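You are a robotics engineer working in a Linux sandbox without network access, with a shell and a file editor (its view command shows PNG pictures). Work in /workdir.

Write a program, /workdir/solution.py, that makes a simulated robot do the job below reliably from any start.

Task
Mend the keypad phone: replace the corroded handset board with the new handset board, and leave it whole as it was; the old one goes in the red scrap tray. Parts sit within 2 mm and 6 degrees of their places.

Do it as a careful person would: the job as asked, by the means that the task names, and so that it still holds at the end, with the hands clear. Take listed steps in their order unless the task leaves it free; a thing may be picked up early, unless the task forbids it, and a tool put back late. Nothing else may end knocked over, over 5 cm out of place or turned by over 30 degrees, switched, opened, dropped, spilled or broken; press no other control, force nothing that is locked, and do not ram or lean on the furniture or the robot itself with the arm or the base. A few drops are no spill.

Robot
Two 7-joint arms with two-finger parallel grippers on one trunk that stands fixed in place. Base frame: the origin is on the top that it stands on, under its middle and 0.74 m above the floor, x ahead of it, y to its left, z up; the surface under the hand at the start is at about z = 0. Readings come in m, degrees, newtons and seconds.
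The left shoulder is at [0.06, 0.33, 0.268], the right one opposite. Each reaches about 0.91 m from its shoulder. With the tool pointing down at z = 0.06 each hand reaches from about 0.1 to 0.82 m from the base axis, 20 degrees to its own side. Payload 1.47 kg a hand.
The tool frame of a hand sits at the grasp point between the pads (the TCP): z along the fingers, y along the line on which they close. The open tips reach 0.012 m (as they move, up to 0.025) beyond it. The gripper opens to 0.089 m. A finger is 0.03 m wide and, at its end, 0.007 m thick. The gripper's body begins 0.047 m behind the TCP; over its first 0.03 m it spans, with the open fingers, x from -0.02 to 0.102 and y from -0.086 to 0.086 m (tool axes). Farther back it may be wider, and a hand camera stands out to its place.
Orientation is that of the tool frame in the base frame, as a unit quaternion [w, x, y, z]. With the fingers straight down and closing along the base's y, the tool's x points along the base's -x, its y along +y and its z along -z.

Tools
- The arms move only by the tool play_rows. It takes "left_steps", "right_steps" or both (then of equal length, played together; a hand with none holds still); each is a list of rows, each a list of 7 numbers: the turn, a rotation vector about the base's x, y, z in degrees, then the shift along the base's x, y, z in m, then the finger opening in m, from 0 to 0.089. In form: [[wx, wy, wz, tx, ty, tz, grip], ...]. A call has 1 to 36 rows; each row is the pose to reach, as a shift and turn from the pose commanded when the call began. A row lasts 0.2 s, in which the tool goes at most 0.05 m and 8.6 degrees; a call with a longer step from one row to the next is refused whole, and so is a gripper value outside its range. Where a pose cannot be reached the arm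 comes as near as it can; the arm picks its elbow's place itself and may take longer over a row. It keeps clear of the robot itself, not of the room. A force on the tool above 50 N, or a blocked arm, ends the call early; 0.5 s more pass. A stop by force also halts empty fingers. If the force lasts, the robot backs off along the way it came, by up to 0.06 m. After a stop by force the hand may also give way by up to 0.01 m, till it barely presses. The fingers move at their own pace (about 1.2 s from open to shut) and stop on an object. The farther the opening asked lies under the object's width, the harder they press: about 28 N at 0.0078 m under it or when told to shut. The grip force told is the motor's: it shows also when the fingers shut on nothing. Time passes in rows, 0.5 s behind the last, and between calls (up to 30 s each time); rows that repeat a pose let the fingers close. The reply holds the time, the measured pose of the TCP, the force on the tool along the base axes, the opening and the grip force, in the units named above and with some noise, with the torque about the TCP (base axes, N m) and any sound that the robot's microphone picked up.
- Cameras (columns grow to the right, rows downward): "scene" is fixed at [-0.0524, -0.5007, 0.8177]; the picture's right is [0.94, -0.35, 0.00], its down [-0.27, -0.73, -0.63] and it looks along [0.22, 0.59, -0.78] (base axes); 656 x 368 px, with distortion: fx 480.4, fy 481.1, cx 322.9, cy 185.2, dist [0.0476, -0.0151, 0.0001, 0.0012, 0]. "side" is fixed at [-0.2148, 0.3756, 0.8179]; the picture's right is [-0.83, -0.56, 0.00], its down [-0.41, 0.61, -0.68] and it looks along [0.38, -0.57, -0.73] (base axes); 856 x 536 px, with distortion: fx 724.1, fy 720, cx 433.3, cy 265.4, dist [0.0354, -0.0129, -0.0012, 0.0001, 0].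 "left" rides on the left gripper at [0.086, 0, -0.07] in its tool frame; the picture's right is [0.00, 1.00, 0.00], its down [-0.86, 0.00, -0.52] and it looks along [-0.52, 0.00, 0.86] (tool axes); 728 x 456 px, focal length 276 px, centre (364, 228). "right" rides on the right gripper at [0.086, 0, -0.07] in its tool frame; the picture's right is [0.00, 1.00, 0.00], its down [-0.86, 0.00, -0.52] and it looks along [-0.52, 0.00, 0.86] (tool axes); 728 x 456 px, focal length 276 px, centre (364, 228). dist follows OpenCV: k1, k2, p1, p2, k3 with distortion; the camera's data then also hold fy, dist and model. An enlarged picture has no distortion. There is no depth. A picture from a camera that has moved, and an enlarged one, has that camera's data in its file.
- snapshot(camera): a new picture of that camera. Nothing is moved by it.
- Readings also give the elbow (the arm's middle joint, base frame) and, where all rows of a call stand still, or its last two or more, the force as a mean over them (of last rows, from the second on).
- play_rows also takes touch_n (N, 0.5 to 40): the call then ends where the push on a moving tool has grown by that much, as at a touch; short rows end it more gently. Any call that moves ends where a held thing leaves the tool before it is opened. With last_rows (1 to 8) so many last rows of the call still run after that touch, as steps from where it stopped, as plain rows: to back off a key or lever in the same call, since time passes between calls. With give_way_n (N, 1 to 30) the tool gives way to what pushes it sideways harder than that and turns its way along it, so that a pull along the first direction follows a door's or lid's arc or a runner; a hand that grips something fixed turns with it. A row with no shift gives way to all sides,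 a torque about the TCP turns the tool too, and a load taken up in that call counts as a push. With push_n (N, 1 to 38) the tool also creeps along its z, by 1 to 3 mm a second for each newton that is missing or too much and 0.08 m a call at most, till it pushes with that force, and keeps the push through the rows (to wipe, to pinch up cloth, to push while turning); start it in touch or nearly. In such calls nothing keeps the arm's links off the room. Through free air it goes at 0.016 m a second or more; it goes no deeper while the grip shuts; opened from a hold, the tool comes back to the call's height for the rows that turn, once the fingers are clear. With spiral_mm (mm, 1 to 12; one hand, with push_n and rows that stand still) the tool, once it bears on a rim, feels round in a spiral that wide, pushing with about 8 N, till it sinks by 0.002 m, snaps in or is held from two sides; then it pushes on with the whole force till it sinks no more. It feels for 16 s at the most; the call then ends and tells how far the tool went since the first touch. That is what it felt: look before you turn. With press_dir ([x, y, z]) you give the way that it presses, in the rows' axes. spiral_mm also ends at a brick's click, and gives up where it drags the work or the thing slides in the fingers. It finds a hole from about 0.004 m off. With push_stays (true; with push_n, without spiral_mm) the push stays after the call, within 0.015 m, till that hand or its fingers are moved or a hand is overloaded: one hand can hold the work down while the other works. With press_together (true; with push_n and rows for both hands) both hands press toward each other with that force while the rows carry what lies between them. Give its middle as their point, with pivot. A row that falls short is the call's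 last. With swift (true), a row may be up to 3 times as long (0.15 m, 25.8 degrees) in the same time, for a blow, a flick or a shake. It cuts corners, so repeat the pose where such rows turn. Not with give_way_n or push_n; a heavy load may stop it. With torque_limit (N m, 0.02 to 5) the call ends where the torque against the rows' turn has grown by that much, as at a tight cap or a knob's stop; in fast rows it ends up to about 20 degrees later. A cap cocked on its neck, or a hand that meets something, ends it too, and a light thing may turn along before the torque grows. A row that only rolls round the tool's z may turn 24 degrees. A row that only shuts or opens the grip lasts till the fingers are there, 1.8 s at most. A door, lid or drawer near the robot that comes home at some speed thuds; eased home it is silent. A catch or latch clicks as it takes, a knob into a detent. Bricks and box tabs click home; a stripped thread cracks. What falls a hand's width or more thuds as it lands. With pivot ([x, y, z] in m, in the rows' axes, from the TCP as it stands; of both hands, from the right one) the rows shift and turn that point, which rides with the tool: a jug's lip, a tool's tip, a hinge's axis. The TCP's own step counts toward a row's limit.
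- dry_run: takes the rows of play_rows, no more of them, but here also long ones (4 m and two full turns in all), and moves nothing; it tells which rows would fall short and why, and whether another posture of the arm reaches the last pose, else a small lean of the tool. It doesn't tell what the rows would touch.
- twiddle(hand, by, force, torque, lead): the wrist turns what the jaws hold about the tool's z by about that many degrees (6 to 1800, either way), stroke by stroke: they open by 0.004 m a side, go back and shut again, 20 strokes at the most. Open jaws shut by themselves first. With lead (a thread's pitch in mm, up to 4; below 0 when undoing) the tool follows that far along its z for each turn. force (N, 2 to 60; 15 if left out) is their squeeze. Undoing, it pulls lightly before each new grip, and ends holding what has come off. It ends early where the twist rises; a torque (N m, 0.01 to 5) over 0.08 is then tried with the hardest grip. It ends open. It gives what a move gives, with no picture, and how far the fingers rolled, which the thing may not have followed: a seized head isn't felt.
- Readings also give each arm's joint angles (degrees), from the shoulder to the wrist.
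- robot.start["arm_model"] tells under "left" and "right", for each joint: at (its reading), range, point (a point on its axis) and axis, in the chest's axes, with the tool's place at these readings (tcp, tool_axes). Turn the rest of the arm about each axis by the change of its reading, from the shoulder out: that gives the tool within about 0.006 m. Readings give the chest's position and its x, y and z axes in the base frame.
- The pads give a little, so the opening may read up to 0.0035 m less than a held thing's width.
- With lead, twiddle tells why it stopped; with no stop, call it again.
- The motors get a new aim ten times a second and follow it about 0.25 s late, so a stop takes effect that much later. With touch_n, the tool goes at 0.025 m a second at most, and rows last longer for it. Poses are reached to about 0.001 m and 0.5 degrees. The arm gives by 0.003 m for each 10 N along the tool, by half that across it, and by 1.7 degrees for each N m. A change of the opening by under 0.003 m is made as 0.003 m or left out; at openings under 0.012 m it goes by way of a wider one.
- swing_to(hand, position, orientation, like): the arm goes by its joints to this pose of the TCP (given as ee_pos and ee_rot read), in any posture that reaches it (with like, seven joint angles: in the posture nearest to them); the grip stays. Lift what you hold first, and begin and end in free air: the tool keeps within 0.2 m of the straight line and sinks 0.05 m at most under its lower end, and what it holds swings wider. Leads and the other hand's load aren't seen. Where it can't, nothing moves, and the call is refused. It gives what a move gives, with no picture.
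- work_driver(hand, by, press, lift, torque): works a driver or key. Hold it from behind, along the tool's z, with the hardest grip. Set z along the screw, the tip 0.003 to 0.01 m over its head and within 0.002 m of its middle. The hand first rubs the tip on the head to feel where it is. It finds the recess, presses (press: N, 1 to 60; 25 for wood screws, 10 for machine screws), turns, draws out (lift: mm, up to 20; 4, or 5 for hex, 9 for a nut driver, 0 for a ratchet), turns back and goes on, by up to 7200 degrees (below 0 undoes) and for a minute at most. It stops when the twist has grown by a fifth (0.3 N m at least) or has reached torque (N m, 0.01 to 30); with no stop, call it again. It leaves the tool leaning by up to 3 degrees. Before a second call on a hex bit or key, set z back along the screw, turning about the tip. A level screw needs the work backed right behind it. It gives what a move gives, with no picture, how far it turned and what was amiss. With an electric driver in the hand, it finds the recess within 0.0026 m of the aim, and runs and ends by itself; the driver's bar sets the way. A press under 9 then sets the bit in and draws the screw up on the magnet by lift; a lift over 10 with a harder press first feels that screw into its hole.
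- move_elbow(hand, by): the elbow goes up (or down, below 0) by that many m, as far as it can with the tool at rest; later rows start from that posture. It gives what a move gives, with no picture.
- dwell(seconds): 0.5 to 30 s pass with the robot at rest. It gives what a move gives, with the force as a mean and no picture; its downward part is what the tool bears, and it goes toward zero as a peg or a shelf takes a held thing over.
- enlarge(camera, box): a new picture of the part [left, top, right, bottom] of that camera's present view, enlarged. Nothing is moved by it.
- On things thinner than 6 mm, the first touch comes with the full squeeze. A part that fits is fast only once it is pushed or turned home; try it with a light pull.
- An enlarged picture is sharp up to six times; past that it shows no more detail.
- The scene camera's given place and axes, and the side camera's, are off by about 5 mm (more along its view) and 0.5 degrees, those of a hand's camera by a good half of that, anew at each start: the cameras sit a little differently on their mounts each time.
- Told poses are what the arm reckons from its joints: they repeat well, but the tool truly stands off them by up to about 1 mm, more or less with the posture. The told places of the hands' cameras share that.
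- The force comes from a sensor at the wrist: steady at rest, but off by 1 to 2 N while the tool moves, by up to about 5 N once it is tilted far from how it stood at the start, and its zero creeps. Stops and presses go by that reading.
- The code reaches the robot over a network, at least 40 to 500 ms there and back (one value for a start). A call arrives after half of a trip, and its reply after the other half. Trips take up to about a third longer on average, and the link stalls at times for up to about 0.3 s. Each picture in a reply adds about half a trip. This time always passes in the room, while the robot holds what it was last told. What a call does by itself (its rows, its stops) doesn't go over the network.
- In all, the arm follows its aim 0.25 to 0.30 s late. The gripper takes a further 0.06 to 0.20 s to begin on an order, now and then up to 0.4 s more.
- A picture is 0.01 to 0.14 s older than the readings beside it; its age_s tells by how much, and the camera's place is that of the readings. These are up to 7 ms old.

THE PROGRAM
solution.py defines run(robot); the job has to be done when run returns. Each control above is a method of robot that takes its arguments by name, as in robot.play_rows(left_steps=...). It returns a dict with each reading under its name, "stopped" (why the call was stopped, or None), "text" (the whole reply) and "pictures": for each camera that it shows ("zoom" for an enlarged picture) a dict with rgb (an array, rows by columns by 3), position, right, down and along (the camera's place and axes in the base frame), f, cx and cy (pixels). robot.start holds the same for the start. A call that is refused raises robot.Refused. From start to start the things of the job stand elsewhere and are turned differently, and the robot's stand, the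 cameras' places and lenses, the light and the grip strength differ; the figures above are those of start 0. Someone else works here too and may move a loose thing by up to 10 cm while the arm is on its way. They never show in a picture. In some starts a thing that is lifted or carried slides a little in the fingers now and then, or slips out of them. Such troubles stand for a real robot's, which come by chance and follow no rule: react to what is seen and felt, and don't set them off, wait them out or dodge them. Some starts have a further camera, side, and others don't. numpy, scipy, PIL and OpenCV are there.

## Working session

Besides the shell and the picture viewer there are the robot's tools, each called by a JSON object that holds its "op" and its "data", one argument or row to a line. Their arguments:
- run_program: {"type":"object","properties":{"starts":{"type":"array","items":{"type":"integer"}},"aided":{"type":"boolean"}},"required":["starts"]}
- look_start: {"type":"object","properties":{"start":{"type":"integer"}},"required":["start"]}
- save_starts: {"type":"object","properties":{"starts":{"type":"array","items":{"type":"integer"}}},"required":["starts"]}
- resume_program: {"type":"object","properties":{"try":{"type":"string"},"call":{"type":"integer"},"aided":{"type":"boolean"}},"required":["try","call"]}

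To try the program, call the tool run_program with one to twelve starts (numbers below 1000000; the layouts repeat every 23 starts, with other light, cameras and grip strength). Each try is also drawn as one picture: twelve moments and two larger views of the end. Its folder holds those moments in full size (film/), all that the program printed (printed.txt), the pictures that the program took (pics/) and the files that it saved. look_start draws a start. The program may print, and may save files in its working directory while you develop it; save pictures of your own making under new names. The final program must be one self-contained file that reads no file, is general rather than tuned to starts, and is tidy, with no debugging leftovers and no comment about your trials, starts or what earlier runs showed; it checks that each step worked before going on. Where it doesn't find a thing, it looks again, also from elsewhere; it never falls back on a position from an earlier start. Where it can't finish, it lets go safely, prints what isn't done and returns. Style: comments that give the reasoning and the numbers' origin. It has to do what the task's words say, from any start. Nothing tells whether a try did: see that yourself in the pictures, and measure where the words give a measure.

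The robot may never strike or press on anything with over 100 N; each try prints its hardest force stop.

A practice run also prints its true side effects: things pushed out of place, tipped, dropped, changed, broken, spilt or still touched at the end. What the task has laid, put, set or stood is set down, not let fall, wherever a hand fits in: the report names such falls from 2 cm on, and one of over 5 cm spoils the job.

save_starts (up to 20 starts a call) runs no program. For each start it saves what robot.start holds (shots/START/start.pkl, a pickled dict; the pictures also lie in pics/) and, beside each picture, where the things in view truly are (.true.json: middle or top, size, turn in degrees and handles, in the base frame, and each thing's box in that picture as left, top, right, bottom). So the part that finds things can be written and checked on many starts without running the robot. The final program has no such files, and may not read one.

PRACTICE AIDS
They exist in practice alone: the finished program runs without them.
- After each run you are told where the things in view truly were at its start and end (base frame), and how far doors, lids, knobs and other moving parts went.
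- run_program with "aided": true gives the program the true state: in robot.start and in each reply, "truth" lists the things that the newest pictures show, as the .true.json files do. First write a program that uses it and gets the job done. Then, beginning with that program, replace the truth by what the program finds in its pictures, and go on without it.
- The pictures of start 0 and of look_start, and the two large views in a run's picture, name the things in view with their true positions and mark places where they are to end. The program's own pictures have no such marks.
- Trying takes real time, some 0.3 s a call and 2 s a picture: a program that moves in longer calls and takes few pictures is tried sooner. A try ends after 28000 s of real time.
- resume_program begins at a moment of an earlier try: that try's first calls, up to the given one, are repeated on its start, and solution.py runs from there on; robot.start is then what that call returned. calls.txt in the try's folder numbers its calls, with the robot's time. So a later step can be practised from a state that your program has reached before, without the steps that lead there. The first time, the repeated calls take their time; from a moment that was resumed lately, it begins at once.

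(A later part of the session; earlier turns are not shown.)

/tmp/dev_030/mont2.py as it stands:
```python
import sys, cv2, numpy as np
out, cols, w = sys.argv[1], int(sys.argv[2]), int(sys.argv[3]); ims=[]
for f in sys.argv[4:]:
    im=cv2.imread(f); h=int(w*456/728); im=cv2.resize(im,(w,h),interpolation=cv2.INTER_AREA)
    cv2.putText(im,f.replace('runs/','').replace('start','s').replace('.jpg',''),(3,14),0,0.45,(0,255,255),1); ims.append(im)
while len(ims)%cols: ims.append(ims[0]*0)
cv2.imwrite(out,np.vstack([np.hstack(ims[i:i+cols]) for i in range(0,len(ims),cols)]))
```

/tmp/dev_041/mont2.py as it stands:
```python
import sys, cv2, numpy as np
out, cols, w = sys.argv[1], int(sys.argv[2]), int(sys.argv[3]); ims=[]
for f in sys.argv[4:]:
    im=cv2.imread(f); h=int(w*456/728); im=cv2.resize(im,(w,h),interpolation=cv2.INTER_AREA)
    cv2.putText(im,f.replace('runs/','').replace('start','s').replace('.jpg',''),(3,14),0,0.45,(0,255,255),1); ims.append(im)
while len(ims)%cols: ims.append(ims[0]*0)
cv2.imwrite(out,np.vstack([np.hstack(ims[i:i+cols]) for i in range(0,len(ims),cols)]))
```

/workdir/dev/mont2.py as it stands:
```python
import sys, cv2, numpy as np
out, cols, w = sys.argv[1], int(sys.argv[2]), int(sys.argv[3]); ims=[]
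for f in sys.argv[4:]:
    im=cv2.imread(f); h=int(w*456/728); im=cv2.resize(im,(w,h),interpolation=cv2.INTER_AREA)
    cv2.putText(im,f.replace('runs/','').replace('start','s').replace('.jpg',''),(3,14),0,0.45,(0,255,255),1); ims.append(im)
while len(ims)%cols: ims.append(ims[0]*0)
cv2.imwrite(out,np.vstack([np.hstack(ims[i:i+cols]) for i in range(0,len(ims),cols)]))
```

{"op": "run_program", "data": {
  "starts": [312,313,314,315,316,317,318,319,320,321,322,323]
}}

```text
start 312: the program ran to its end; ended at 534 s after 322 calls; force stops 0; side effects: none; picture: runs/066_start312/film.png
truly, at the start (base frame, m): new handset board middle [0.077, -0.13, 0.015], turned -105.0 degrees; keypad middle [0.163, 0.0, 0.031], turned -90.0 degrees; small display middle [0.211, 0.0, 0.029], turned -90.0 degrees; front cover middle [0.19, 0.0, 0.029], turned -90.0 degrees; scrap top [0.241, -0.185, 0.006], turned -103.0 degrees; leaflet middle [0.478, 0.077, 0.133], turned -89.0 degrees; leaflet middle [0.469, -0.74, 0.133], turned -90.0 degrees; clamp jaw middle [0.18, -0.451, 0.015], turned -90.0 degrees; cream cover rest middle [0.185, 0.185, 0.008], turned -90.0 degrees; grey clamp rest middle [0.185, -0.515, 0.008], turned -90.0 degrees; cleaned circuit board middle [0.185, -0.545, 0.015], turned -90.0 degrees; red scrap tray middle [0.241, -0.185, 0.015], turned -103.0 degrees
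truly, at the end (base frame, m): new handset board middle [0.19, 0.0, 0.027], turned -90.0 degrees; keypad middle [0.163, 0.0, 0.031], turned -90.0 degrees; small display middle [0.212, 0.0, 0.029], turned -90.0 degrees; receiver capsule middle [0.24, 0.0, 0.029], turned -90.0 degrees; front cover middle [0.19, 0.0, 0.029], turned -90.0 degrees; corroded handset board middle [0.24, -0.185, 0.007], turned 168.0 degrees; scrap top [0.241, -0.185, 0.006], turned -103.0 degrees; washer middle [0.247, -0.492, 0.015], turned -90.0 degrees; thumb nut middle [0.247, -0.56, 0.014], turned -90.0 degrees; washer middle [0.247, -0.447, 0.015], turned -90.0 degrees; cleaned circuit board middle [0.185, -0.545, 0.015], turned -90.0 degrees; leaflet middle [0.469, -0.74, 0.133], turned -90.0 degrees; brown return box right front ear middle [0.271, 0.631, 0.002], turned to -0.0 degrees (shut 90.0, open 0.0); clamp jaw middle [0.18, -0.451, 0.015], turned -90.0 degrees; grey clamp rest middle [0.185, -0.515, 0.008], turned -90.0 degrees; mended orange phone middle [0.15, 0.465, 0.008], turned -90.0 degrees
truly, parts that move: brown return box right front ear turns from 90 (shut) to 0 (open) degrees: -0 at the start, -0 to -0 on the way, -0 at the end; brown return box inner wall turns from 90 (shut) to 0 (open) degrees: -0 at the start, -0 to -0 on the way, -0 at the end; brown return box wall top turns from 90 (shut) to 0 (open) degrees: -0 at the start, -0 to -0 on the way, -0 at the end; brown return box front wall turns from 90 (shut) to 0 (open) degrees: -0 at the start, -0 to -0 on the way, -0 at the end; brown return box right side turns from 90 (shut) to 0 (open) degrees: 0 at the start, 0 to 0 on the way, 0 at the end

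start 313: the program ran to its end; ended at 564 s after 305 calls; force stops 0; side effects: none; picture: runs/066_start313/film.png
truly, at the start (base frame, m): new handset board middle [0.116, -0.129, 0.015], turned -89.0 degrees; keypad middle [0.163, 0.0, 0.031], turned -90.0 degrees; small display middle [0.211, 0.0, 0.029], turned -90.0 degrees; front cover middle [0.19, 0.0, 0.029], turned -90.0 degrees; scrap top [0.31, -0.042, 0.006], turned -86.0 degrees; leaflet middle [0.483, 0.099, 0.133], turned -92.0 degrees; red scrap tray middle [0.31, -0.042, 0.015], turned -86.0 degrees; washer middle [0.247, -0.447, 0.015], turned -90.0 degrees; cream cover rest middle [0.185, 0.185, 0.008], turned -90.0 degrees; purple board rest middle [0.117, -0.167, 0.008], turned -89.0 degrees; washer middle [0.247, -0.492, 0.015], turned -90.0 degrees; clamp jaw middle [0.18, -0.451, 0.015], turned -90.0 degrees; clamp jaw middle [0.12, -0.451, 0.015], turned -90.0 degrees
truly, at the end (base frame, m): new handset board middle [0.19, 0.0, 0.027], turned -90.0 degrees; keypad middle [0.163, 0.0, 0.031], turned -90.0 degrees; small display middle [0.212, 0.0, 0.029], turned -90.0 degrees; receiver capsule middle [0.24, 0.0, 0.029], turned -90.0 degrees; front cover middle [0.19, 0.0, 0.029], turned -90.0 degrees; corroded handset board middle [0.31, -0.042, 0.007], turned -176.0 degrees; scrap top [0.31, -0.042, 0.006], turned -86.0 degrees; washer middle [0.247, -0.492, 0.015], turned -90.0 degrees; thumb nut middle [0.247, -0.56, 0.014], turned -90.0 degrees; washer middle [0.247, -0.447, 0.015], turned -90.0 degrees; cleaned circuit board middle [0.185, -0.545, 0.015], turned -90.0 degrees; brown return box right front ear middle [0.271, 0.631, 0.002], turned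 to -0.0 degrees (shut 90.0, open 0.0); leaflet middle [0.469, -0.74, 0.133], turned -90.0 degrees; clamp jaw middle [0.18, -0.451, 0.015], turned -90.0 degrees; grey clamp rest middle [0.185, -0.515, 0.008], turned -90.0 degrees; mended orange phone middle [0.15, 0.465, 0.008], turned -90.0 degrees
truly, parts that move: brown return box right front ear turns from 90 (shut) to 0 (open) degrees: -0 at the start, -0 to -0 on the way, -0 at the end; brown return box inner wall turns from 90 (shut) to 0 (open) degrees: -0 at the start, -0 to -0 on the way, -0 at the end; brown return box wall top turns from 90 (shut) to 0 (open) degrees: -0 at the start, -0 to -0 on the way, -0 at the end; brown return box front wall turns from 90 (shut) to 0 (open) degrees: -0 at the start, -0 to -0 on the way, -0 at the end; brown return box right side turns from 90 (shut) to 0 (open) degrees: 0 at the start, 0 to 0 on the way, 0 at the end

start 314: the program ran to its end; ended at 534 s after 307 calls; force stops 0; side effects: none; picture: runs/066_start314/film.png
truly, at the start (base frame, m): new handset board middle [0.08, -0.133, 0.015], turned -95.0 degrees; keypad middle [0.163, 0.0, 0.031], turned -90.0 degrees; small display middle [0.211, 0.0, 0.029], turned -90.0 degrees; front cover middle [0.19, 0.0, 0.029], turned -90.0 degrees; scrap top [0.266, -0.225, 0.006], turned -97.0 degrees; leaflet middle [0.489, 0.012, 0.133], turned -96.0 degrees; red scrap tray middle [0.266, -0.225, 0.015], turned -97.0 degrees; cream cover rest middle [0.185, 0.185, 0.008], turned -90.0 degrees; washer middle [0.247, -0.447, 0.015], turned -90.0 degrees; washer middle [0.247, -0.492, 0.015], turned -90.0 degrees; clamp jaw middle [0.18, -0.451, 0.015], turned -90.0 degrees
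truly, at the end (base frame, m): new handset board middle [0.19, 0.0, 0.027], turned -90.0 degrees; keypad middle [0.163, 0.0, 0.031], turned -90.0 degrees; small display middle [0.211, 0.0, 0.029], turned -90.0 degrees; receiver capsule middle [0.239, 0.0, 0.029], turned -90.0 degrees; front cover middle [0.19, 0.0, 0.029], turned -90.0 degrees; corroded handset board middle [0.266, -0.225, 0.007], turned 173.0 degrees; scrap top [0.266, -0.225, 0.006], turned -97.0 degrees; washer middle [0.247, -0.492, 0.015], turned -90.0 degrees; thumb nut middle [0.247, -0.56, 0.014], turned -90.0 degrees; washer middle [0.247, -0.447, 0.015], turned -90.0 degrees; cleaned circuit board middle [0.185, -0.545, 0.015], turned -90.0 degrees; leaflet middle [0.469, -0.74, 0.133], turned -90.0 degrees; brown return box right front ear middle [0.271, 0.631, 0.002], turned to -0.0 degrees (shut 90.0, open 0.0); clamp jaw middle [0.18, -0.451, 0.015], turned -90.0 degrees; grey clamp rest middle [0.185, -0.515, 0.008], turned -90.0 degrees; mended orange phone middle [0.15, 0.465, 0.008], turned -90.0 degrees
truly, parts that move: brown return box right front ear turns from 90 (shut) to 0 (open) degrees: -0 at the start, -0 to -0 on the way, -0 at the end; brown return box inner wall turns from 90 (shut) to 0 (open) degrees: -0 at the start, -0 to -0 on the way, -0 at the end; brown return box wall top turns from 90 (shut) to 0 (open) degrees: -0 at the start, -0 to -0 on the way, -0 at the end; brown return box front wall turns from 90 (shut) to 0 (open) degrees: -0 at the start, -0 to -0 on the way, -0 at the end; brown return box left front ear turns from 90 (shut) to 0 (open) degrees: -0 at the start, -0 to -0 on the way, -0 at the end

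start 315: the program ran to its end; ended at 619 s after 333 calls; force stops 0; side effects: none; picture: runs/066_start315/film.png
truly, at the start (base frame, m): new handset board middle [0.056, -0.118, 0.015], turned -86.0 degrees; keypad middle [0.163, 0.0, 0.031], turned -90.0 degrees; small display middle [0.211, 0.0, 0.029], turned -90.0 degrees; front cover middle [0.19, 0.0, 0.029], turned -90.0 degrees; scrap top [0.24, -0.193, 0.006], turned -91.0 degrees; leaflet middle [0.462, -0.091, 0.133], turned -90.0 degrees; red scrap tray middle [0.24, -0.193, 0.015], turned -91.0 degrees; cream cover rest middle [0.185, 0.185, 0.008], turned -90.0 degrees; washer middle [0.247, -0.447, 0.015], turned -90.0 degrees; clamp jaw middle [0.18, -0.451, 0.015], turned -90.0 degrees; purple board rest middle [0.058, -0.156, 0.008], turned -86.0 degrees; washer middle [0.247, -0.492, 0.015], turned -90.0 degrees
truly, at the end (base frame, m): new handset board middle [0.19, 0.0, 0.027], turned -90.0 degrees; keypad middle [0.163, 0.0, 0.031], turned -90.0 degrees; small display middle [0.212, 0.0, 0.029], turned -90.0 degrees; receiver capsule middle [0.24, 0.0, 0.029], turned -90.0 degrees; front cover middle [0.19, 0.0, 0.029], turned -90.0 degrees; corroded handset board middle [0.241, -0.194, 0.007], turned 179.0 degrees; scrap top [0.24, -0.193, 0.006], turned -91.0 degrees; washer middle [0.247, -0.492, 0.015], turned -90.0 degrees; thumb nut middle [0.247, -0.56, 0.014], turned -90.0 degrees; washer middle [0.247, -0.447, 0.015], turned -90.0 degrees; cleaned circuit board middle [0.185, -0.545, 0.015], turned -90.0 degrees; brown return box right front ear middle [0.271, 0.631, 0.002], turned to -0.0 degrees (shut 90.0, open 0.0); leaflet middle [0.469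, -0.74, 0.133], turned -90.0 degrees; clamp jaw middle [0.18, -0.451, 0.015], turned -90.0 degrees; grey clamp rest middle [0.185, -0.515, 0.008], turned -90.0 degrees; mended orange phone middle [0.15, 0.465, 0.008], turned -90.0 degrees
truly, parts that move: brown return box right front ear turns from 90 (shut) to 0 (open) degrees: -0 at the start, -0 to -0 on the way, -0 at the end; brown return box inner wall turns from 90 (shut) to 0 (open) degrees: -0 at the start, -0 to -0 on the way, -0 at the end; brown return box wall top turns from 90 (shut) to 0 (open) degrees: -0 at the start, -0 to -0 on the way, -0 at the end; brown return box front wall turns from 90 (shut) to 0 (open) degrees: -0 at the start, -0 to -0 on the way, -0 at the end; brown return box right side turns from 90 (shut) to 0 (open) degrees: 0 at the start, 0 to 0 on the way, 0 at the end

start 316: the program ran to its end; ended at 517 s after 296 calls; force stops 0; side effects: none; picture: runs/066_start316/film.png
truly, at the start (base frame, m): new handset board middle [0.111, -0.131, 0.015], turned -110.0 degrees; keypad middle [0.163, 0.0, 0.031], turned -90.0 degrees; small display middle [0.211, 0.0, 0.029], turned -90.0 degrees; front cover middle [0.19, 0.0, 0.029], turned -90.0 degrees; scrap top [0.268, -0.158, 0.006], turned -108.0 degrees; leaflet middle [0.467, 0.001, 0.133], turned -85.0 degrees; red scrap tray middle [0.268, -0.158, 0.015], turned -108.0 degrees; cream cover rest middle [0.185, 0.185, 0.008], turned -90.0 degrees; clamp jaw middle [0.18, -0.451, 0.015], turned -90.0 degrees; purple board rest middle [0.098, -0.167, 0.008], turned -110.0 degrees; clamp jaw middle [0.12, -0.451, 0.015], turned -90.0 degrees; thumb nut middle [0.247, -0.56, 0.014],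 turned -90.0 degrees
truly, at the end (base frame, m): keypad middle [0.163, 0.0, 0.031], turned -90.0 degrees; small display middle [0.212, 0.0, 0.029], turned -90.0 degrees; receiver capsule middle [0.24, 0.0, 0.029], turned -90.0 degrees; front cover middle [0.19, 0.0, 0.029], turned -90.0 degrees; corroded handset board middle [0.268, -0.159, 0.007], turned 162.0 degrees; scrap top [0.268, -0.158, 0.006], turned -108.0 degrees; washer middle [0.247, -0.492, 0.015], turned -90.0 degrees; thumb nut middle [0.247, -0.56, 0.014], turned -90.0 degrees; washer middle [0.247, -0.447, 0.015], turned -90.0 degrees; cleaned circuit board middle [0.185, -0.545, 0.015], turned -90.0 degrees; leaflet middle [0.469, -0.74, 0.133], turned -90.0 degrees; brown return box right front ear middle [0.271, 0.631, 0.002], turned to -0.0 degrees (shut 90.0, open 0.0); clamp jaw middle [0.18, -0.451, 0.015], turned -90.0 degrees; grey clamp rest middle [0.185, -0.515, 0.008], turned -90.0 degrees; mended orange phone middle [0.15, 0.465, 0.008], turned -90.0 degrees; brown return box inner wall middle [0.15, 0.577, 0.002], turned to -0.0 degrees (shut 90.0, open 0.0)
truly, parts that move: brown return box right front ear turns from 90 (shut) to 0 (open) degrees: -0 at the start, -0 to -0 on the way, -0 at the end; brown return box inner wall turns from 90 (shut) to 0 (open) degrees: -0 at the start, -0 to -0 on the way, -0 at the end; brown return box wall top turns from 90 (shut) to 0 (open) degrees: -0 at the start, -0 to -0 on the way, -0 at the end; brown return box front wall turns from 90 (shut) to 0 (open) degrees: -0 at the start, -0 to -0 on the way, -0 at the end; brown return box right side turns from 90 (shut) to 0 (open) degrees: 0 at the start, 0 to 0 on the way, 0 at the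 end

start 317: the program ran to its end; ended at 510 s after 299 calls; force stops 0; side effects: none; picture: runs/066_start317/film.png
truly, at the start (base frame, m): new handset board middle [0.064, -0.138, 0.015], turned -98.0 degrees; keypad middle [0.163, 0.0, 0.031], turned -90.0 degrees; small display middle [0.211, 0.0, 0.029], turned -90.0 degrees; front cover middle [0.19, 0.0, 0.029], turned -90.0 degrees; scrap top [0.261, -0.174, 0.006], turned -112.0 degrees; leaflet middle [0.466, 0.094, 0.133], turned -94.0 degrees; red scrap tray middle [0.261, -0.174, 0.015], turned -112.0 degrees; cream cover rest middle [0.185, 0.185, 0.008], turned -90.0 degrees; clamp jaw middle [0.18, -0.451, 0.015], turned -90.0 degrees; thumb nut middle [0.247, -0.56, 0.014], turned -90.0 degrees; grey clamp rest middle [0.185, -0.515, 0.008], turned -90.0 degrees; cleaned circuit board middle [0.185, -0.545, 0.015], turned -90.0 degrees; clamp jaw middle [0.12, -0.451, 0.015], turned -90.0 degrees
truly, at the end (base frame, m): new handset board middle [0.19, 0.0, 0.027], turned -90.0 degrees; keypad middle [0.163, 0.001, 0.031], turned -90.0 degrees; small display middle [0.212, 0.001, 0.029], turned -90.0 degrees; receiver capsule middle [0.24, 0.001, 0.029], turned -90.0 degrees; front cover middle [0.19, 0.0, 0.029], turned -90.0 degrees; corroded handset board middle [0.26, -0.174, 0.007], turned 158.0 degrees; scrap top [0.261, -0.174, 0.006], turned -112.0 degrees; washer middle [0.247, -0.492, 0.015], turned -90.0 degrees; thumb nut middle [0.247, -0.56, 0.014], turned -90.0 degrees; washer middle [0.247, -0.447, 0.015], turned -90.0 degrees; cleaned circuit board middle [0.185, -0.545, 0.015], turned -90.0 degrees; brown return box right front ear middle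 [0.271, 0.631, 0.002], turned to -0.0 degrees (shut 90.0, open 0.0); leaflet middle [0.469, -0.74, 0.133], turned -90.0 degrees; clamp jaw middle [0.18, -0.451, 0.015], turned -90.0 degrees; grey clamp rest middle [0.185, -0.515, 0.008], turned -90.0 degrees; mended orange phone middle [0.15, 0.465, 0.008], turned -90.0 degrees
truly, parts that move: brown return box right front ear turns from 90 (shut) to 0 (open) degrees: -0 at the start, -0 to -0 on the way, -0 at the end; brown return box inner wall turns from 90 (shut) to 0 (open) degrees: -0 at the start, -0 to -0 on the way, -0 at the end

start 318: the program ran to its end; ended at 616 s after 373 calls; force stops 0; side effects: none; picture: runs/066_start318/film.png
truly, at the start (base frame, m): new handset board middle [0.106, -0.13, 0.015], turned -98.0 degrees; keypad middle [0.163, 0.0, 0.031], turned -90.0 degrees; small display middle [0.211, 0.0, 0.029], turned -90.0 degrees; front cover middle [0.19, 0.0, 0.029], turned -90.0 degrees; scrap top [0.275, -0.165, 0.006], turned -73.0 degrees; leaflet middle [0.46, 0.002, 0.133], turned -92.0 degrees; red scrap tray middle [0.275, -0.165, 0.015], turned -73.0 degrees; washer middle [0.247, -0.447, 0.015], turned -90.0 degrees; cream cover rest middle [0.185, 0.185, 0.008], turned -90.0 degrees; washer middle [0.247, -0.492, 0.015], turned -90.0 degrees; clamp jaw middle [0.18, -0.451, 0.015], turned -90.0 degrees; purple board rest middle [0.101, -0.168, 0.008], turned -98.0 degrees; thumb nut middle [0.247, -0.56, 0.014], turned -90.0 degrees; grey clamp rest middle [0.185, -0.515, 0.008], turned -90.0 degrees
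truly, at the end (base frame, m): new handset board middle [0.19, 0.0, 0.027], turned -90.0 degrees; keypad middle [0.163, 0.0, 0.031], turned -90.0 degrees; small display middle [0.212, 0.0, 0.029], turned -90.0 degrees; receiver capsule middle [0.239, 0.0, 0.029], turned -89.0 degrees; front cover middle [0.19, 0.0, 0.029], turned -90.0 degrees; corroded handset board middle [0.275, -0.165, 0.007], turned -163.0 degrees; scrap top [0.275, -0.165, 0.006], turned -73.0 degrees; washer middle [0.247, -0.492, 0.015], turned -90.0 degrees; thumb nut middle [0.247, -0.56, 0.014], turned -90.0 degrees; washer middle [0.247, -0.447, 0.015], turned -90.0 degrees; cleaned circuit board middle [0.185, -0.545, 0.015], turned -90.0 degrees; brown return box right front ear middle [0.271, 0.631, 0.002], turned to -0.0 degrees (shut 90.0, open 0.0); leaflet middle [0.469, -0.74, 0.133], turned -90.0 degrees; clamp jaw middle [0.18, -0.451, 0.015], turned -90.0 degrees; grey clamp rest middle [0.185, -0.515, 0.008], turned -90.0 degrees; mended orange phone middle [0.15, 0.465, 0.008], turned -90.0 degrees
truly, parts that move: brown return box right front ear turns from 90 (shut) to 0 (open) degrees: -0 at the start, -0 to -0 on the way, -0 at the end; brown return box inner wall turns from 90 (shut) to 0 (open) degrees: -0 at the start, -0 to -0 on the way, -0 at the end; brown return box front wall turns from 90 (shut) to 0 (open) degrees: -0 at the start, -0 to -0 on the way, -0 at the end; brown return box right side turns from 90 (shut) to 0 (open) degrees: 0 at the start, 0 to 0 on the way, 0 at the end
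Trying again: the keypad slipped out of the fingers.
Trying another grip: the fingers do not get down round the keypad.
Trying another grip: the fingers do not get down round the keypad.
Trying another grip: the fingers do not get down round the keypad.
Trying another grip: the fingers do not get down round the keypad.

start 319: the program ran to its end; ended at 573 s after 303 calls; force stops 0; side effects: none; picture: runs/066_start319/film.png
truly, at the start (base frame, m): new handset board middle [0.072, -0.141, 0.015], turned -94.0 degrees; keypad middle [0.163, 0.0, 0.031], turned -90.0 degrees; small display middle [0.211, 0.0, 0.029], turned -90.0 degrees; front cover middle [0.19, 0.0, 0.029], turned -90.0 degrees; scrap top [0.234, -0.153, 0.006], turned -78.0 degrees; leaflet middle [0.467, -0.009, 0.133], turned -86.0 degrees; red scrap tray middle [0.234, -0.153, 0.015], turned -78.0 degrees; cream cover rest middle [0.185, 0.185, 0.008], turned -90.0 degrees
truly, at the end (base frame, m): new handset board middle [0.19, 0.0, 0.027], turned -90.0 degrees; keypad middle [0.163, 0.0, 0.031], turned -90.0 degrees; small display middle [0.212, 0.0, 0.029], turned -90.0 degrees; receiver capsule middle [0.24, 0.0, 0.029], turned -90.0 degrees; front cover middle [0.19, 0.0, 0.029], turned -90.0 degrees; corroded handset board middle [0.234, -0.154, 0.007], turned -168.0 degrees; scrap top [0.234, -0.153, 0.006], turned -78.0 degrees; washer middle [0.247, -0.492, 0.015], turned -90.0 degrees; thumb nut middle [0.247, -0.56, 0.014], turned -90.0 degrees; washer middle [0.247, -0.447, 0.015], turned -90.0 degrees; cleaned circuit board middle [0.185, -0.545, 0.015], turned -90.0 degrees; brown return box right front ear middle [0.271, 0.631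, 0.002], turned to -0.0 degrees (shut 90.0, open 0.0); leaflet middle [0.469, -0.74, 0.133], turned -90.0 degrees; clamp jaw middle [0.18, -0.451, 0.015], turned -90.0 degrees; grey clamp rest middle [0.185, -0.515, 0.008], turned -90.0 degrees; mended orange phone middle [0.15, 0.465, 0.008], turned -90.0 degrees
truly, parts that move: brown return box right front ear turns from 90 (shut) to 0 (open) degrees: -0 at the start, -0 to -0 on the way, -0 at the end; brown return box inner wall turns from 90 (shut) to 0 (open) degrees: -0 at the start, -0 to -0 on the way, -0 at the end; brown return box wall top turns from 90 (shut) to 0 (open) degrees: -0 at the start, -0 to -0 on the way, -0 at the end; brown return box front wall turns from 90 (shut) to 0 (open) degrees: -0 at the start, -0 to -0 on the way, -0 at the end; brown return box right side turns from 90 (shut) to 0 (open) degrees: 0 at the start, 0 to 0 on the way, 0 at the end

start 320: the program ran to its end; ended at 544 s after 314 calls; force stops 0; side effects: none; picture: runs/066_start320/film.png
truly, at the start (base frame, m): new handset board middle [0.047, -0.147, 0.015], turned -92.0 degrees; keypad middle [0.163, 0.0, 0.031], turned -90.0 degrees; small display middle [0.211, 0.0, 0.029], turned -90.0 degrees; front cover middle [0.19, 0.0, 0.029], turned -90.0 degrees; scrap top [0.25, -0.231, 0.006], turned -124.0 degrees; leaflet middle [0.472, 0.074, 0.133], turned -95.0 degrees; leaflet middle [0.469, -0.74, 0.133], turned -90.0 degrees; cream cover rest middle [0.185, 0.185, 0.008], turned -90.0 degrees; red scrap tray middle [0.25, -0.231, 0.015], turned -124.0 degrees; clamp jaw middle [0.18, -0.451, 0.015], turned -90.0 degrees; cleaned circuit board middle [0.185, -0.545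, 0.015], turned -90.0 degrees; grey clamp rest middle [0.185, -0.515, 0.008], turned -90.0 degrees
truly, at the end (base frame, m): new handset board middle [0.19, 0.0, 0.027], turned -90.0 degrees; keypad middle [0.163, 0.0, 0.031], turned -90.0 degrees; small display middle [0.212, 0.0, 0.029], turned -90.0 degrees; receiver capsule middle [0.239, 0.0, 0.029], turned -90.0 degrees; front cover middle [0.19, 0.0, 0.029], turned -90.0 degrees; corroded handset board middle [0.25, -0.231, 0.007], turned 146.0 degrees; scrap top [0.25, -0.231, 0.006], turned -124.0 degrees; washer middle [0.247, -0.492, 0.015], turned -90.0 degrees; thumb nut middle [0.247, -0.56, 0.014], turned -90.0 degrees; washer middle [0.247, -0.447, 0.015], turned -90.0 degrees; cleaned circuit board middle [0.185, -0.545, 0.015], turned -90.0 degrees; leaflet middle [0.469, -0.74, 0.133], turned -90.0 degrees; clamp jaw middle [0.18, -0.451, 0.015], turned -90.0 degrees; grey clamp rest middle [0.185, -0.515, 0.008], turned -90.0 degrees; mended orange phone middle [0.15, 0.465, 0.008], turned -90.0 degrees; brown return box inner wall middle [0.15, 0.577, 0.002], turned to -0.0 degrees (shut 90.0, open 0.0)
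truly, parts that move: brown return box inner wall turns from 90 (shut) to 0 (open) degrees: -0 at the start, -0 to -0 on the way, -0 at the end; brown return box wall top turns from 90 (shut) to 0 (open) degrees: -0 at the start, -0 to -0 on the way, -0 at the end; brown return box front wall turns from 90 (shut) to 0 (open) degrees: -0 at the start, -0 to -0 on the way, -0 at the end; brown return box right side turns from 90 (shut) to 0 (open) degrees: 0 at the start, 0 to 0 on the way, 0 at the end; brown return box left front ear turns from 90 (shut) to 0 (open) degrees: -0 at the start, -0 to -0 on the way, -0 at the end

start 321: the program ran to its end; ended at 560 s after 332 calls; force stops 0; side effects: none; picture: runs/066_start321/film.png
truly, at the start (base frame, m): new handset board middle [0.079, -0.123, 0.015], turned -93.0 degrees; keypad middle [0.163, 0.0, 0.031], turned -90.0 degrees; small display middle [0.211, 0.0, 0.029], turned -90.0 degrees; front cover middle [0.19, 0.0, 0.029], turned -90.0 degrees; scrap top [0.27, -0.142, 0.006], turned -78.0 degrees; leaflet middle [0.493, 0.037, 0.133], turned -101.0 degrees; red scrap tray middle [0.27, -0.142, 0.015], turned -78.0 degrees; cream cover rest middle [0.185, 0.185, 0.008], turned -90.0 degrees; washer middle [0.247, -0.447, 0.015], turned -90.0 degrees; washer middle [0.247, -0.492, 0.015], turned -90.0 degrees; clamp jaw middle [0.18, -0.451, 0.015], turned -90.0 degrees
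truly, at the end (base frame, m): new handset board middle [0.19, 0.0, 0.027], turned -90.0 degrees; keypad middle [0.163, 0.0, 0.031], turned -90.0 degrees; small display middle [0.212, 0.0, 0.029], turned -90.0 degrees; receiver capsule middle [0.24, 0.0, 0.029], turned -89.0 degrees; front cover middle [0.19, 0.0, 0.029], turned -90.0 degrees; corroded handset board middle [0.27, -0.142, 0.007], turned -168.0 degrees; scrap top [0.27, -0.142, 0.006], turned -78.0 degrees; washer middle [0.247, -0.492, 0.015], turned -90.0 degrees; thumb nut middle [0.247, -0.56, 0.014], turned -90.0 degrees; washer middle [0.247, -0.447, 0.015], turned -90.0 degrees; cleaned circuit board middle [0.185, -0.545, 0.015], turned -90.0 degrees; leaflet middle [0.469, -0.74, 0.133], turned -90.0 degrees; brown return box right front ear middle [0.271, 0.631, 0.002], turned to -0.0 degrees (shut 90.0, open 0.0); clamp jaw middle [0.18, -0.451, 0.015], turned -90.0 degrees; grey clamp rest middle [0.185, -0.515, 0.008], turned -90.0 degrees; mended orange phone middle [0.15, 0.465, 0.008], turned -90.0 degrees
truly, parts that move: brown return box right front ear turns from 90 (shut) to 0 (open) degrees: -0 at the start, -0 to -0 on the way, -0 at the end; brown return box inner wall turns from 90 (shut) to 0 (open) degrees: -0 at the start, -0 to -0 on the way, -0 at the end; brown return box front wall turns from 90 (shut) to 0 (open) degrees: -0 at the start, -0 to -0 on the way, -0 at the end; brown return box right side turns from 90 (shut) to 0 (open) degrees: 0 at the start, 0 to 0 on the way, 0 at the end; brown return box left front ear turns from 90 (shut) to 0 (open) degrees: -0 at the start, -0 to -0 on the way, -0 at the end

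start 322: the program ran to its end; ended at 513 s after 297 calls; force stops 0; side effects: none; picture: runs/066_start322/film.png
truly, at the start (base frame, m): new handset board middle [0.108, -0.139, 0.015], turned -98.0 degrees; keypad middle [0.163, 0.0, 0.031], turned -90.0 degrees; small display middle [0.211, 0.0, 0.029], turned -90.0 degrees; front cover middle [0.19, 0.0, 0.029], turned -90.0 degrees; scrap top [0.27, -0.207, 0.006], turned -84.0 degrees; leaflet middle [0.486, 0.122, 0.133], turned -89.0 degrees; red scrap tray middle [0.27, -0.207, 0.015], turned -84.0 degrees; washer middle [0.247, -0.492, 0.015], turned -90.0 degrees; cream cover rest middle [0.185, 0.185, 0.008], turned -90.0 degrees; thumb nut middle [0.247, -0.56, 0.014], turned -90.0 degrees; grey clamp rest middle [0.185, -0.515, 0.008], turned -90.0 degrees; cleaned circuit board middle [0.185, -0.545, 0.015], turned -90.0 degrees; purple board rest middle [0.103, -0.176, 0.008], turned -98.0 degrees
truly, at the end (base frame, m): new handset board middle [0.19, 0.0, 0.027], turned -90.0 degrees; keypad middle [0.163, 0.0, 0.031], turned -90.0 degrees; small display middle [0.212, 0.0, 0.029], turned -90.0 degrees; receiver capsule middle [0.24, 0.0, 0.029], turned -90.0 degrees; front cover middle [0.19, 0.0, 0.029], turned -90.0 degrees; corroded handset board middle [0.27, -0.206, 0.007], turned -174.0 degrees; scrap top [0.27, -0.207, 0.006], turned -84.0 degrees; washer middle [0.247, -0.492, 0.015], turned -90.0 degrees; thumb nut middle [0.247, -0.56, 0.014], turned -90.0 degrees; washer middle [0.247, -0.447, 0.015], turned -90.0 degrees; cleaned circuit board middle [0.185, -0.545, 0.015], turned -90.0 degrees; leaflet middle [0.469, -0.74, 0.133], turned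 -90.0 degrees; clamp jaw middle [0.18, -0.451, 0.015], turned -90.0 degrees; grey clamp rest middle [0.185, -0.515, 0.008], turned -90.0 degrees; mended orange phone middle [0.15, 0.465, 0.008], turned -90.0 degrees; brown return box inner wall middle [0.15, 0.577, 0.002], turned to -0.0 degrees (shut 90.0, open 0.0)
truly, parts that move: brown return box inner wall turns from 90 (shut) to 0 (open) degrees: -0 at the start, -0 to -0 on the way, -0 at the end; brown return box wall top turns from 90 (shut) to 0 (open) degrees: -0 at the start, -0 to -0 on the way, -0 at the end; brown return box front wall turns from 90 (shut) to 0 (open) degrees: -0 at the start, -0 to -0 on the way, -0 at the end; brown return box right side turns from 90 (shut) to 0 (open) degrees: 0 at the start, 0 to 0 on the way, 0 at the end; brown return box left front ear turns from 90 (shut) to 0 (open) degrees: -0 at the start, -0 to -0 on the way, -0 at the end

start 323: the program ran to its end; ended at 599 s after 323 calls; force stops 0; side effects: none; picture: runs/066_start323/film.png
truly, at the start (base frame, m): new handset board middle [0.102, -0.14, 0.015], turned -89.0 degrees; keypad middle [0.163, 0.0, 0.031], turned -90.0 degrees; small display middle [0.211, 0.0, 0.029], turned -90.0 degrees; front cover middle [0.19, 0.0, 0.029], turned -90.0 degrees; scrap top [0.267, -0.162, 0.006], turned -110.0 degrees; leaflet middle [0.475, -0.034, 0.133], turned -97.0 degrees; red scrap tray middle [0.267, -0.162, 0.015], turned -110.0 degrees; washer middle [0.247, -0.447, 0.015], turned -90.0 degrees; cream cover rest middle [0.185, 0.185, 0.008], turned -90.0 degrees; washer middle [0.247, -0.492, 0.015], turned -90.0 degrees; clamp jaw middle [0.18, -0.451, 0.015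], turned -90.0 degrees; purple board rest middle [0.103, -0.178, 0.008], turned -89.0 degrees; clamp jaw middle [0.12, -0.451, 0.015], turned -90.0 degrees; thumb nut middle [0.247, -0.56, 0.014], turned -90.0 degrees; grey clamp rest middle [0.185, -0.515, 0.008], turned -90.0 degrees
truly, at the end (base frame, m): new handset board middle [0.19, 0.0, 0.027], turned -90.0 degrees; keypad middle [0.163, 0.0, 0.031], turned -90.0 degrees; small display middle [0.212, 0.0, 0.029], turned -90.0 degrees; receiver capsule middle [0.239, 0.0, 0.029], turned -90.0 degrees; front cover middle [0.19, 0.0, 0.029], turned -90.0 degrees; corroded handset board middle [0.268, -0.163, 0.007], turned 160.0 degrees; scrap top [0.267, -0.162, 0.006], turned -110.0 degrees; washer middle [0.247, -0.492, 0.015], turned -90.0 degrees; thumb nut middle [0.247, -0.56, 0.014], turned -90.0 degrees; washer middle [0.247, -0.447, 0.015], turned -90.0 degrees; cleaned circuit board middle [0.185, -0.545, 0.015], turned -90.0 degrees; brown return box right front ear middle [0.271, 0.631, 0.002], turned to -0.0 degrees (shut 90.0, open 0.0); leaflet middle [0.469, -0.74, 0.133], turned -90.0 degrees; clamp jaw middle [0.18, -0.451, 0.015], turned -90.0 degrees; grey clamp rest middle [0.185, -0.515, 0.008], turned -90.0 degrees; mended orange phone middle [0.15, 0.465, 0.008], turned -90.0 degrees
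truly, parts that move: brown return box right front ear turns from 90 (shut) to 0 (open) degrees: -0 at the start, -0 to -0 on the way, -0 at the end; brown return box inner wall turns from 90 (shut) to 0 (open) degrees: -0 at the start, -0 to -0 on the way, -0 at the end; brown return box wall top turns from 90 (shut) to 0 (open) degrees: -0 at the start, -0 to -0 on the way, -0 at the end; brown return box front wall turns from 90 (shut) to 0 (open) degrees: -0 at the start, -0 to -0 on the way, -0 at the end; brown return box right side turns from 90 (shut) to 0 (open) degrees: 0 at the start, 0 to 0 on the way, 0 at the end
```

```bash
cd /workdir; ls runs/066_start316 runs/066_start316/film | head -40; ls runs/066_start316/pics | tail -3; cat runs/066_start*/printed.txt; python3 - <<'E'
import glob,os
fs=[sorted(glob.glob(d+'/pics/*zoom*.png'))[-1] for d in sorted(glob.glob('runs/066_start*'))]
os.system('python3 dev/mont2.py /tmp/m.png 4 420 '+' '.join(fs))
E
```

```text
runs/066_start316:
calls.txt
film
film.png
pics
printed.txt
solution.py

runs/066_start316/film:
00_0s.png
01_27s.png
02_58s.png
03_85s.png
04_108s.png
05_136s.png
06_173s.png
07_218s.png
08_269s.png
09_342s.png
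10_424s.png
11_517s.png
327_zoom.png
335_zoom.json
335_zoom.png
Trying again: the keypad slipped out of the fingers.
Trying another grip: the fingers do not get down round the keypad.
Trying another grip: the fingers do not get down round the keypad.
Trying another grip: the fingers do not get down round the keypad.
Trying another grip: the fingers do not get down round the keypad.
```

View /workdir/runs/066_start316/film.png

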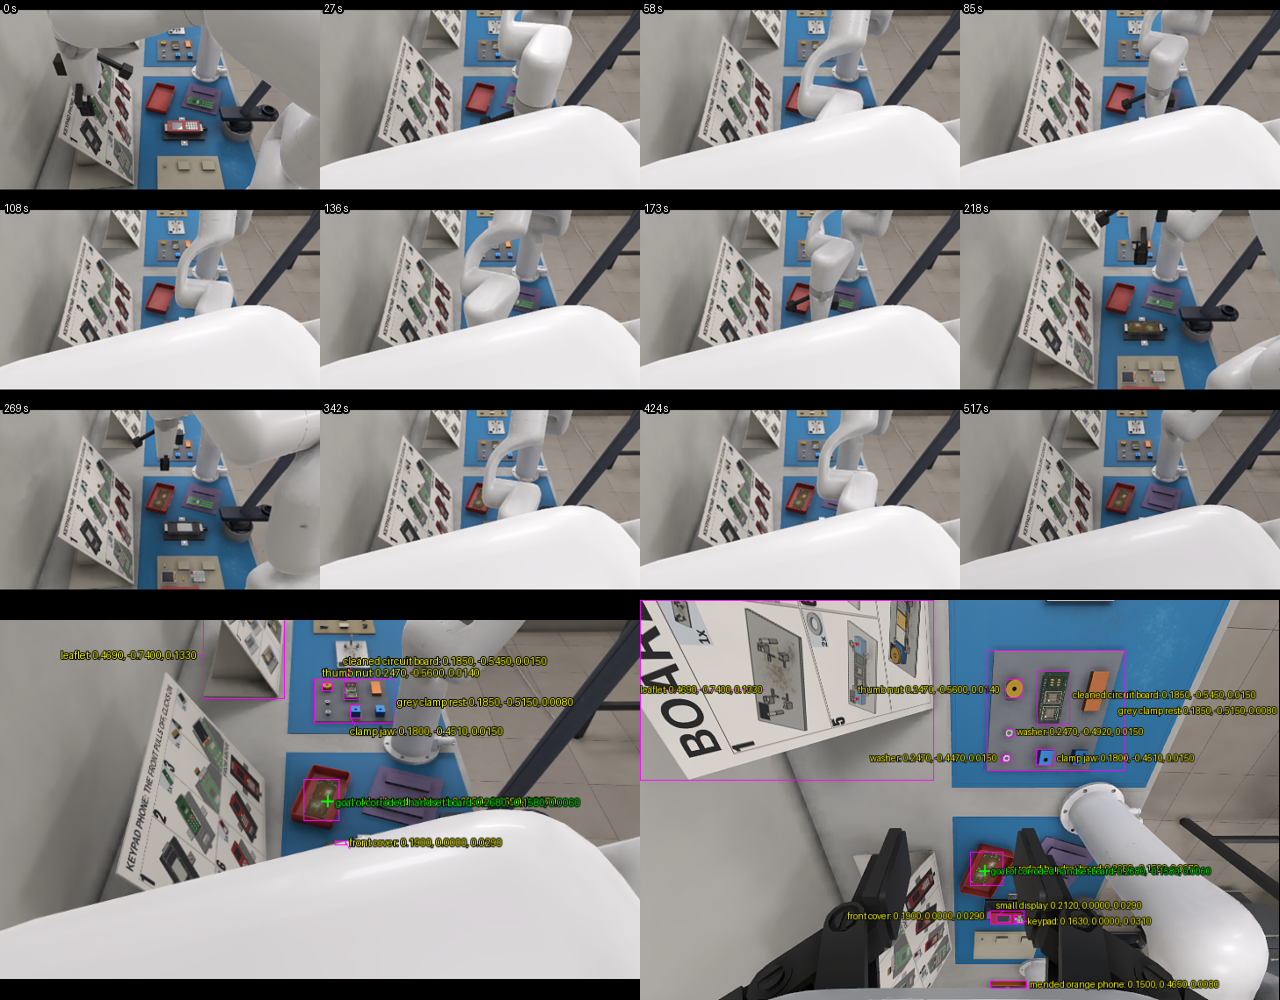

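View /tmp/m.png

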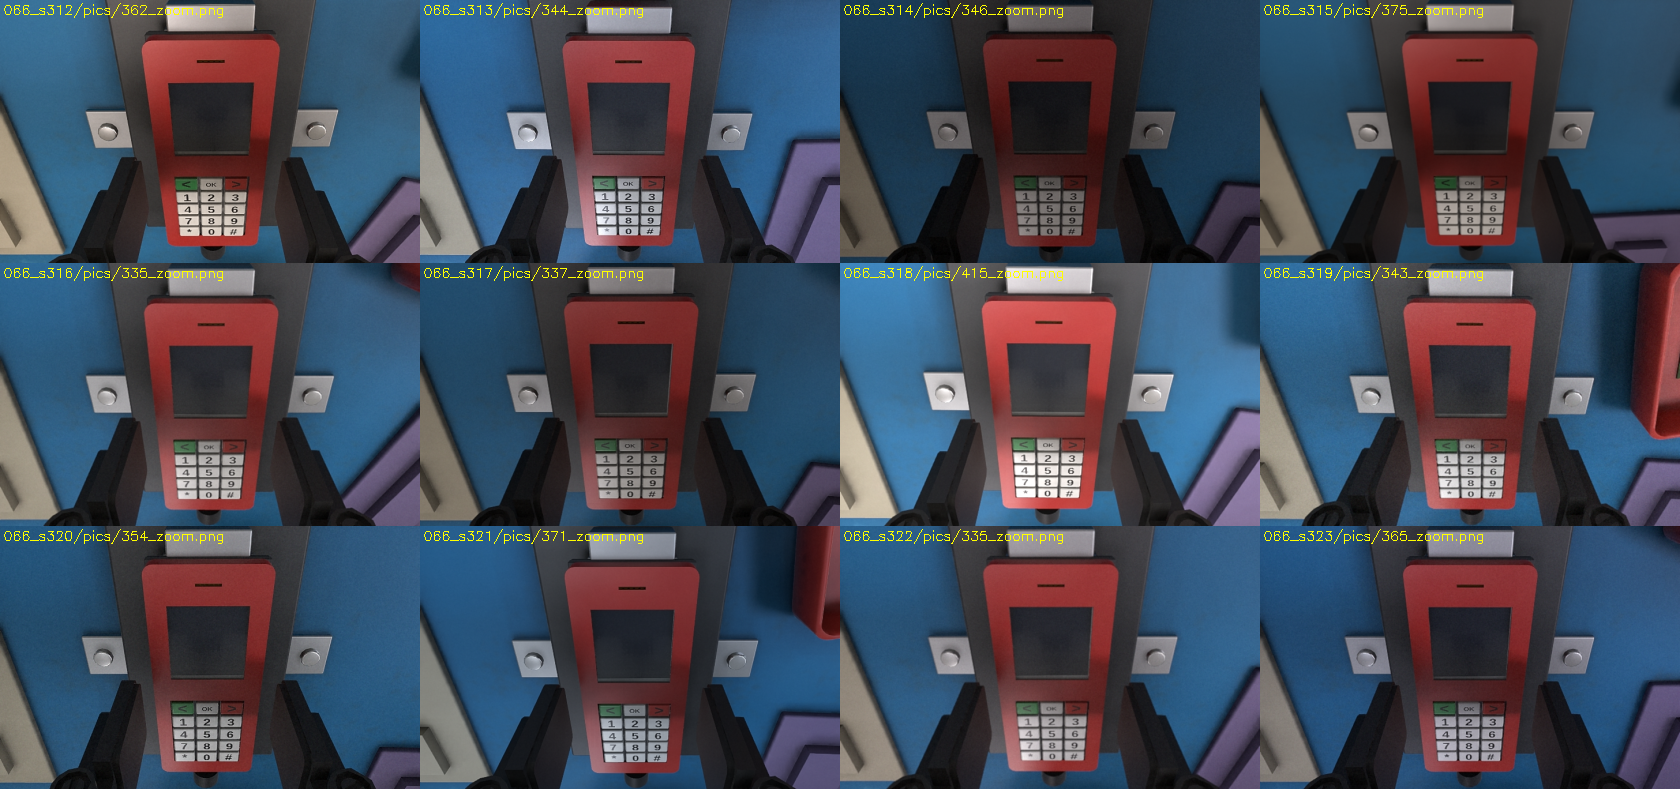

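```bash
cd /workdir; cp solution.py /tmp/final_066_verified.py; python3 - <<'E'
import glob,os
fs=sorted(glob.glob('runs/066_start316/pics/*zoom*.png'))
n=len(fs); sel=[fs[int(n*k)] for k in (0.55,0.62,0.70,0.80)]
os.system('python3 dev/mont2.py /tmp/m.png 4 380 '+' '.join(sel))
E
```

```text
(no output)
```

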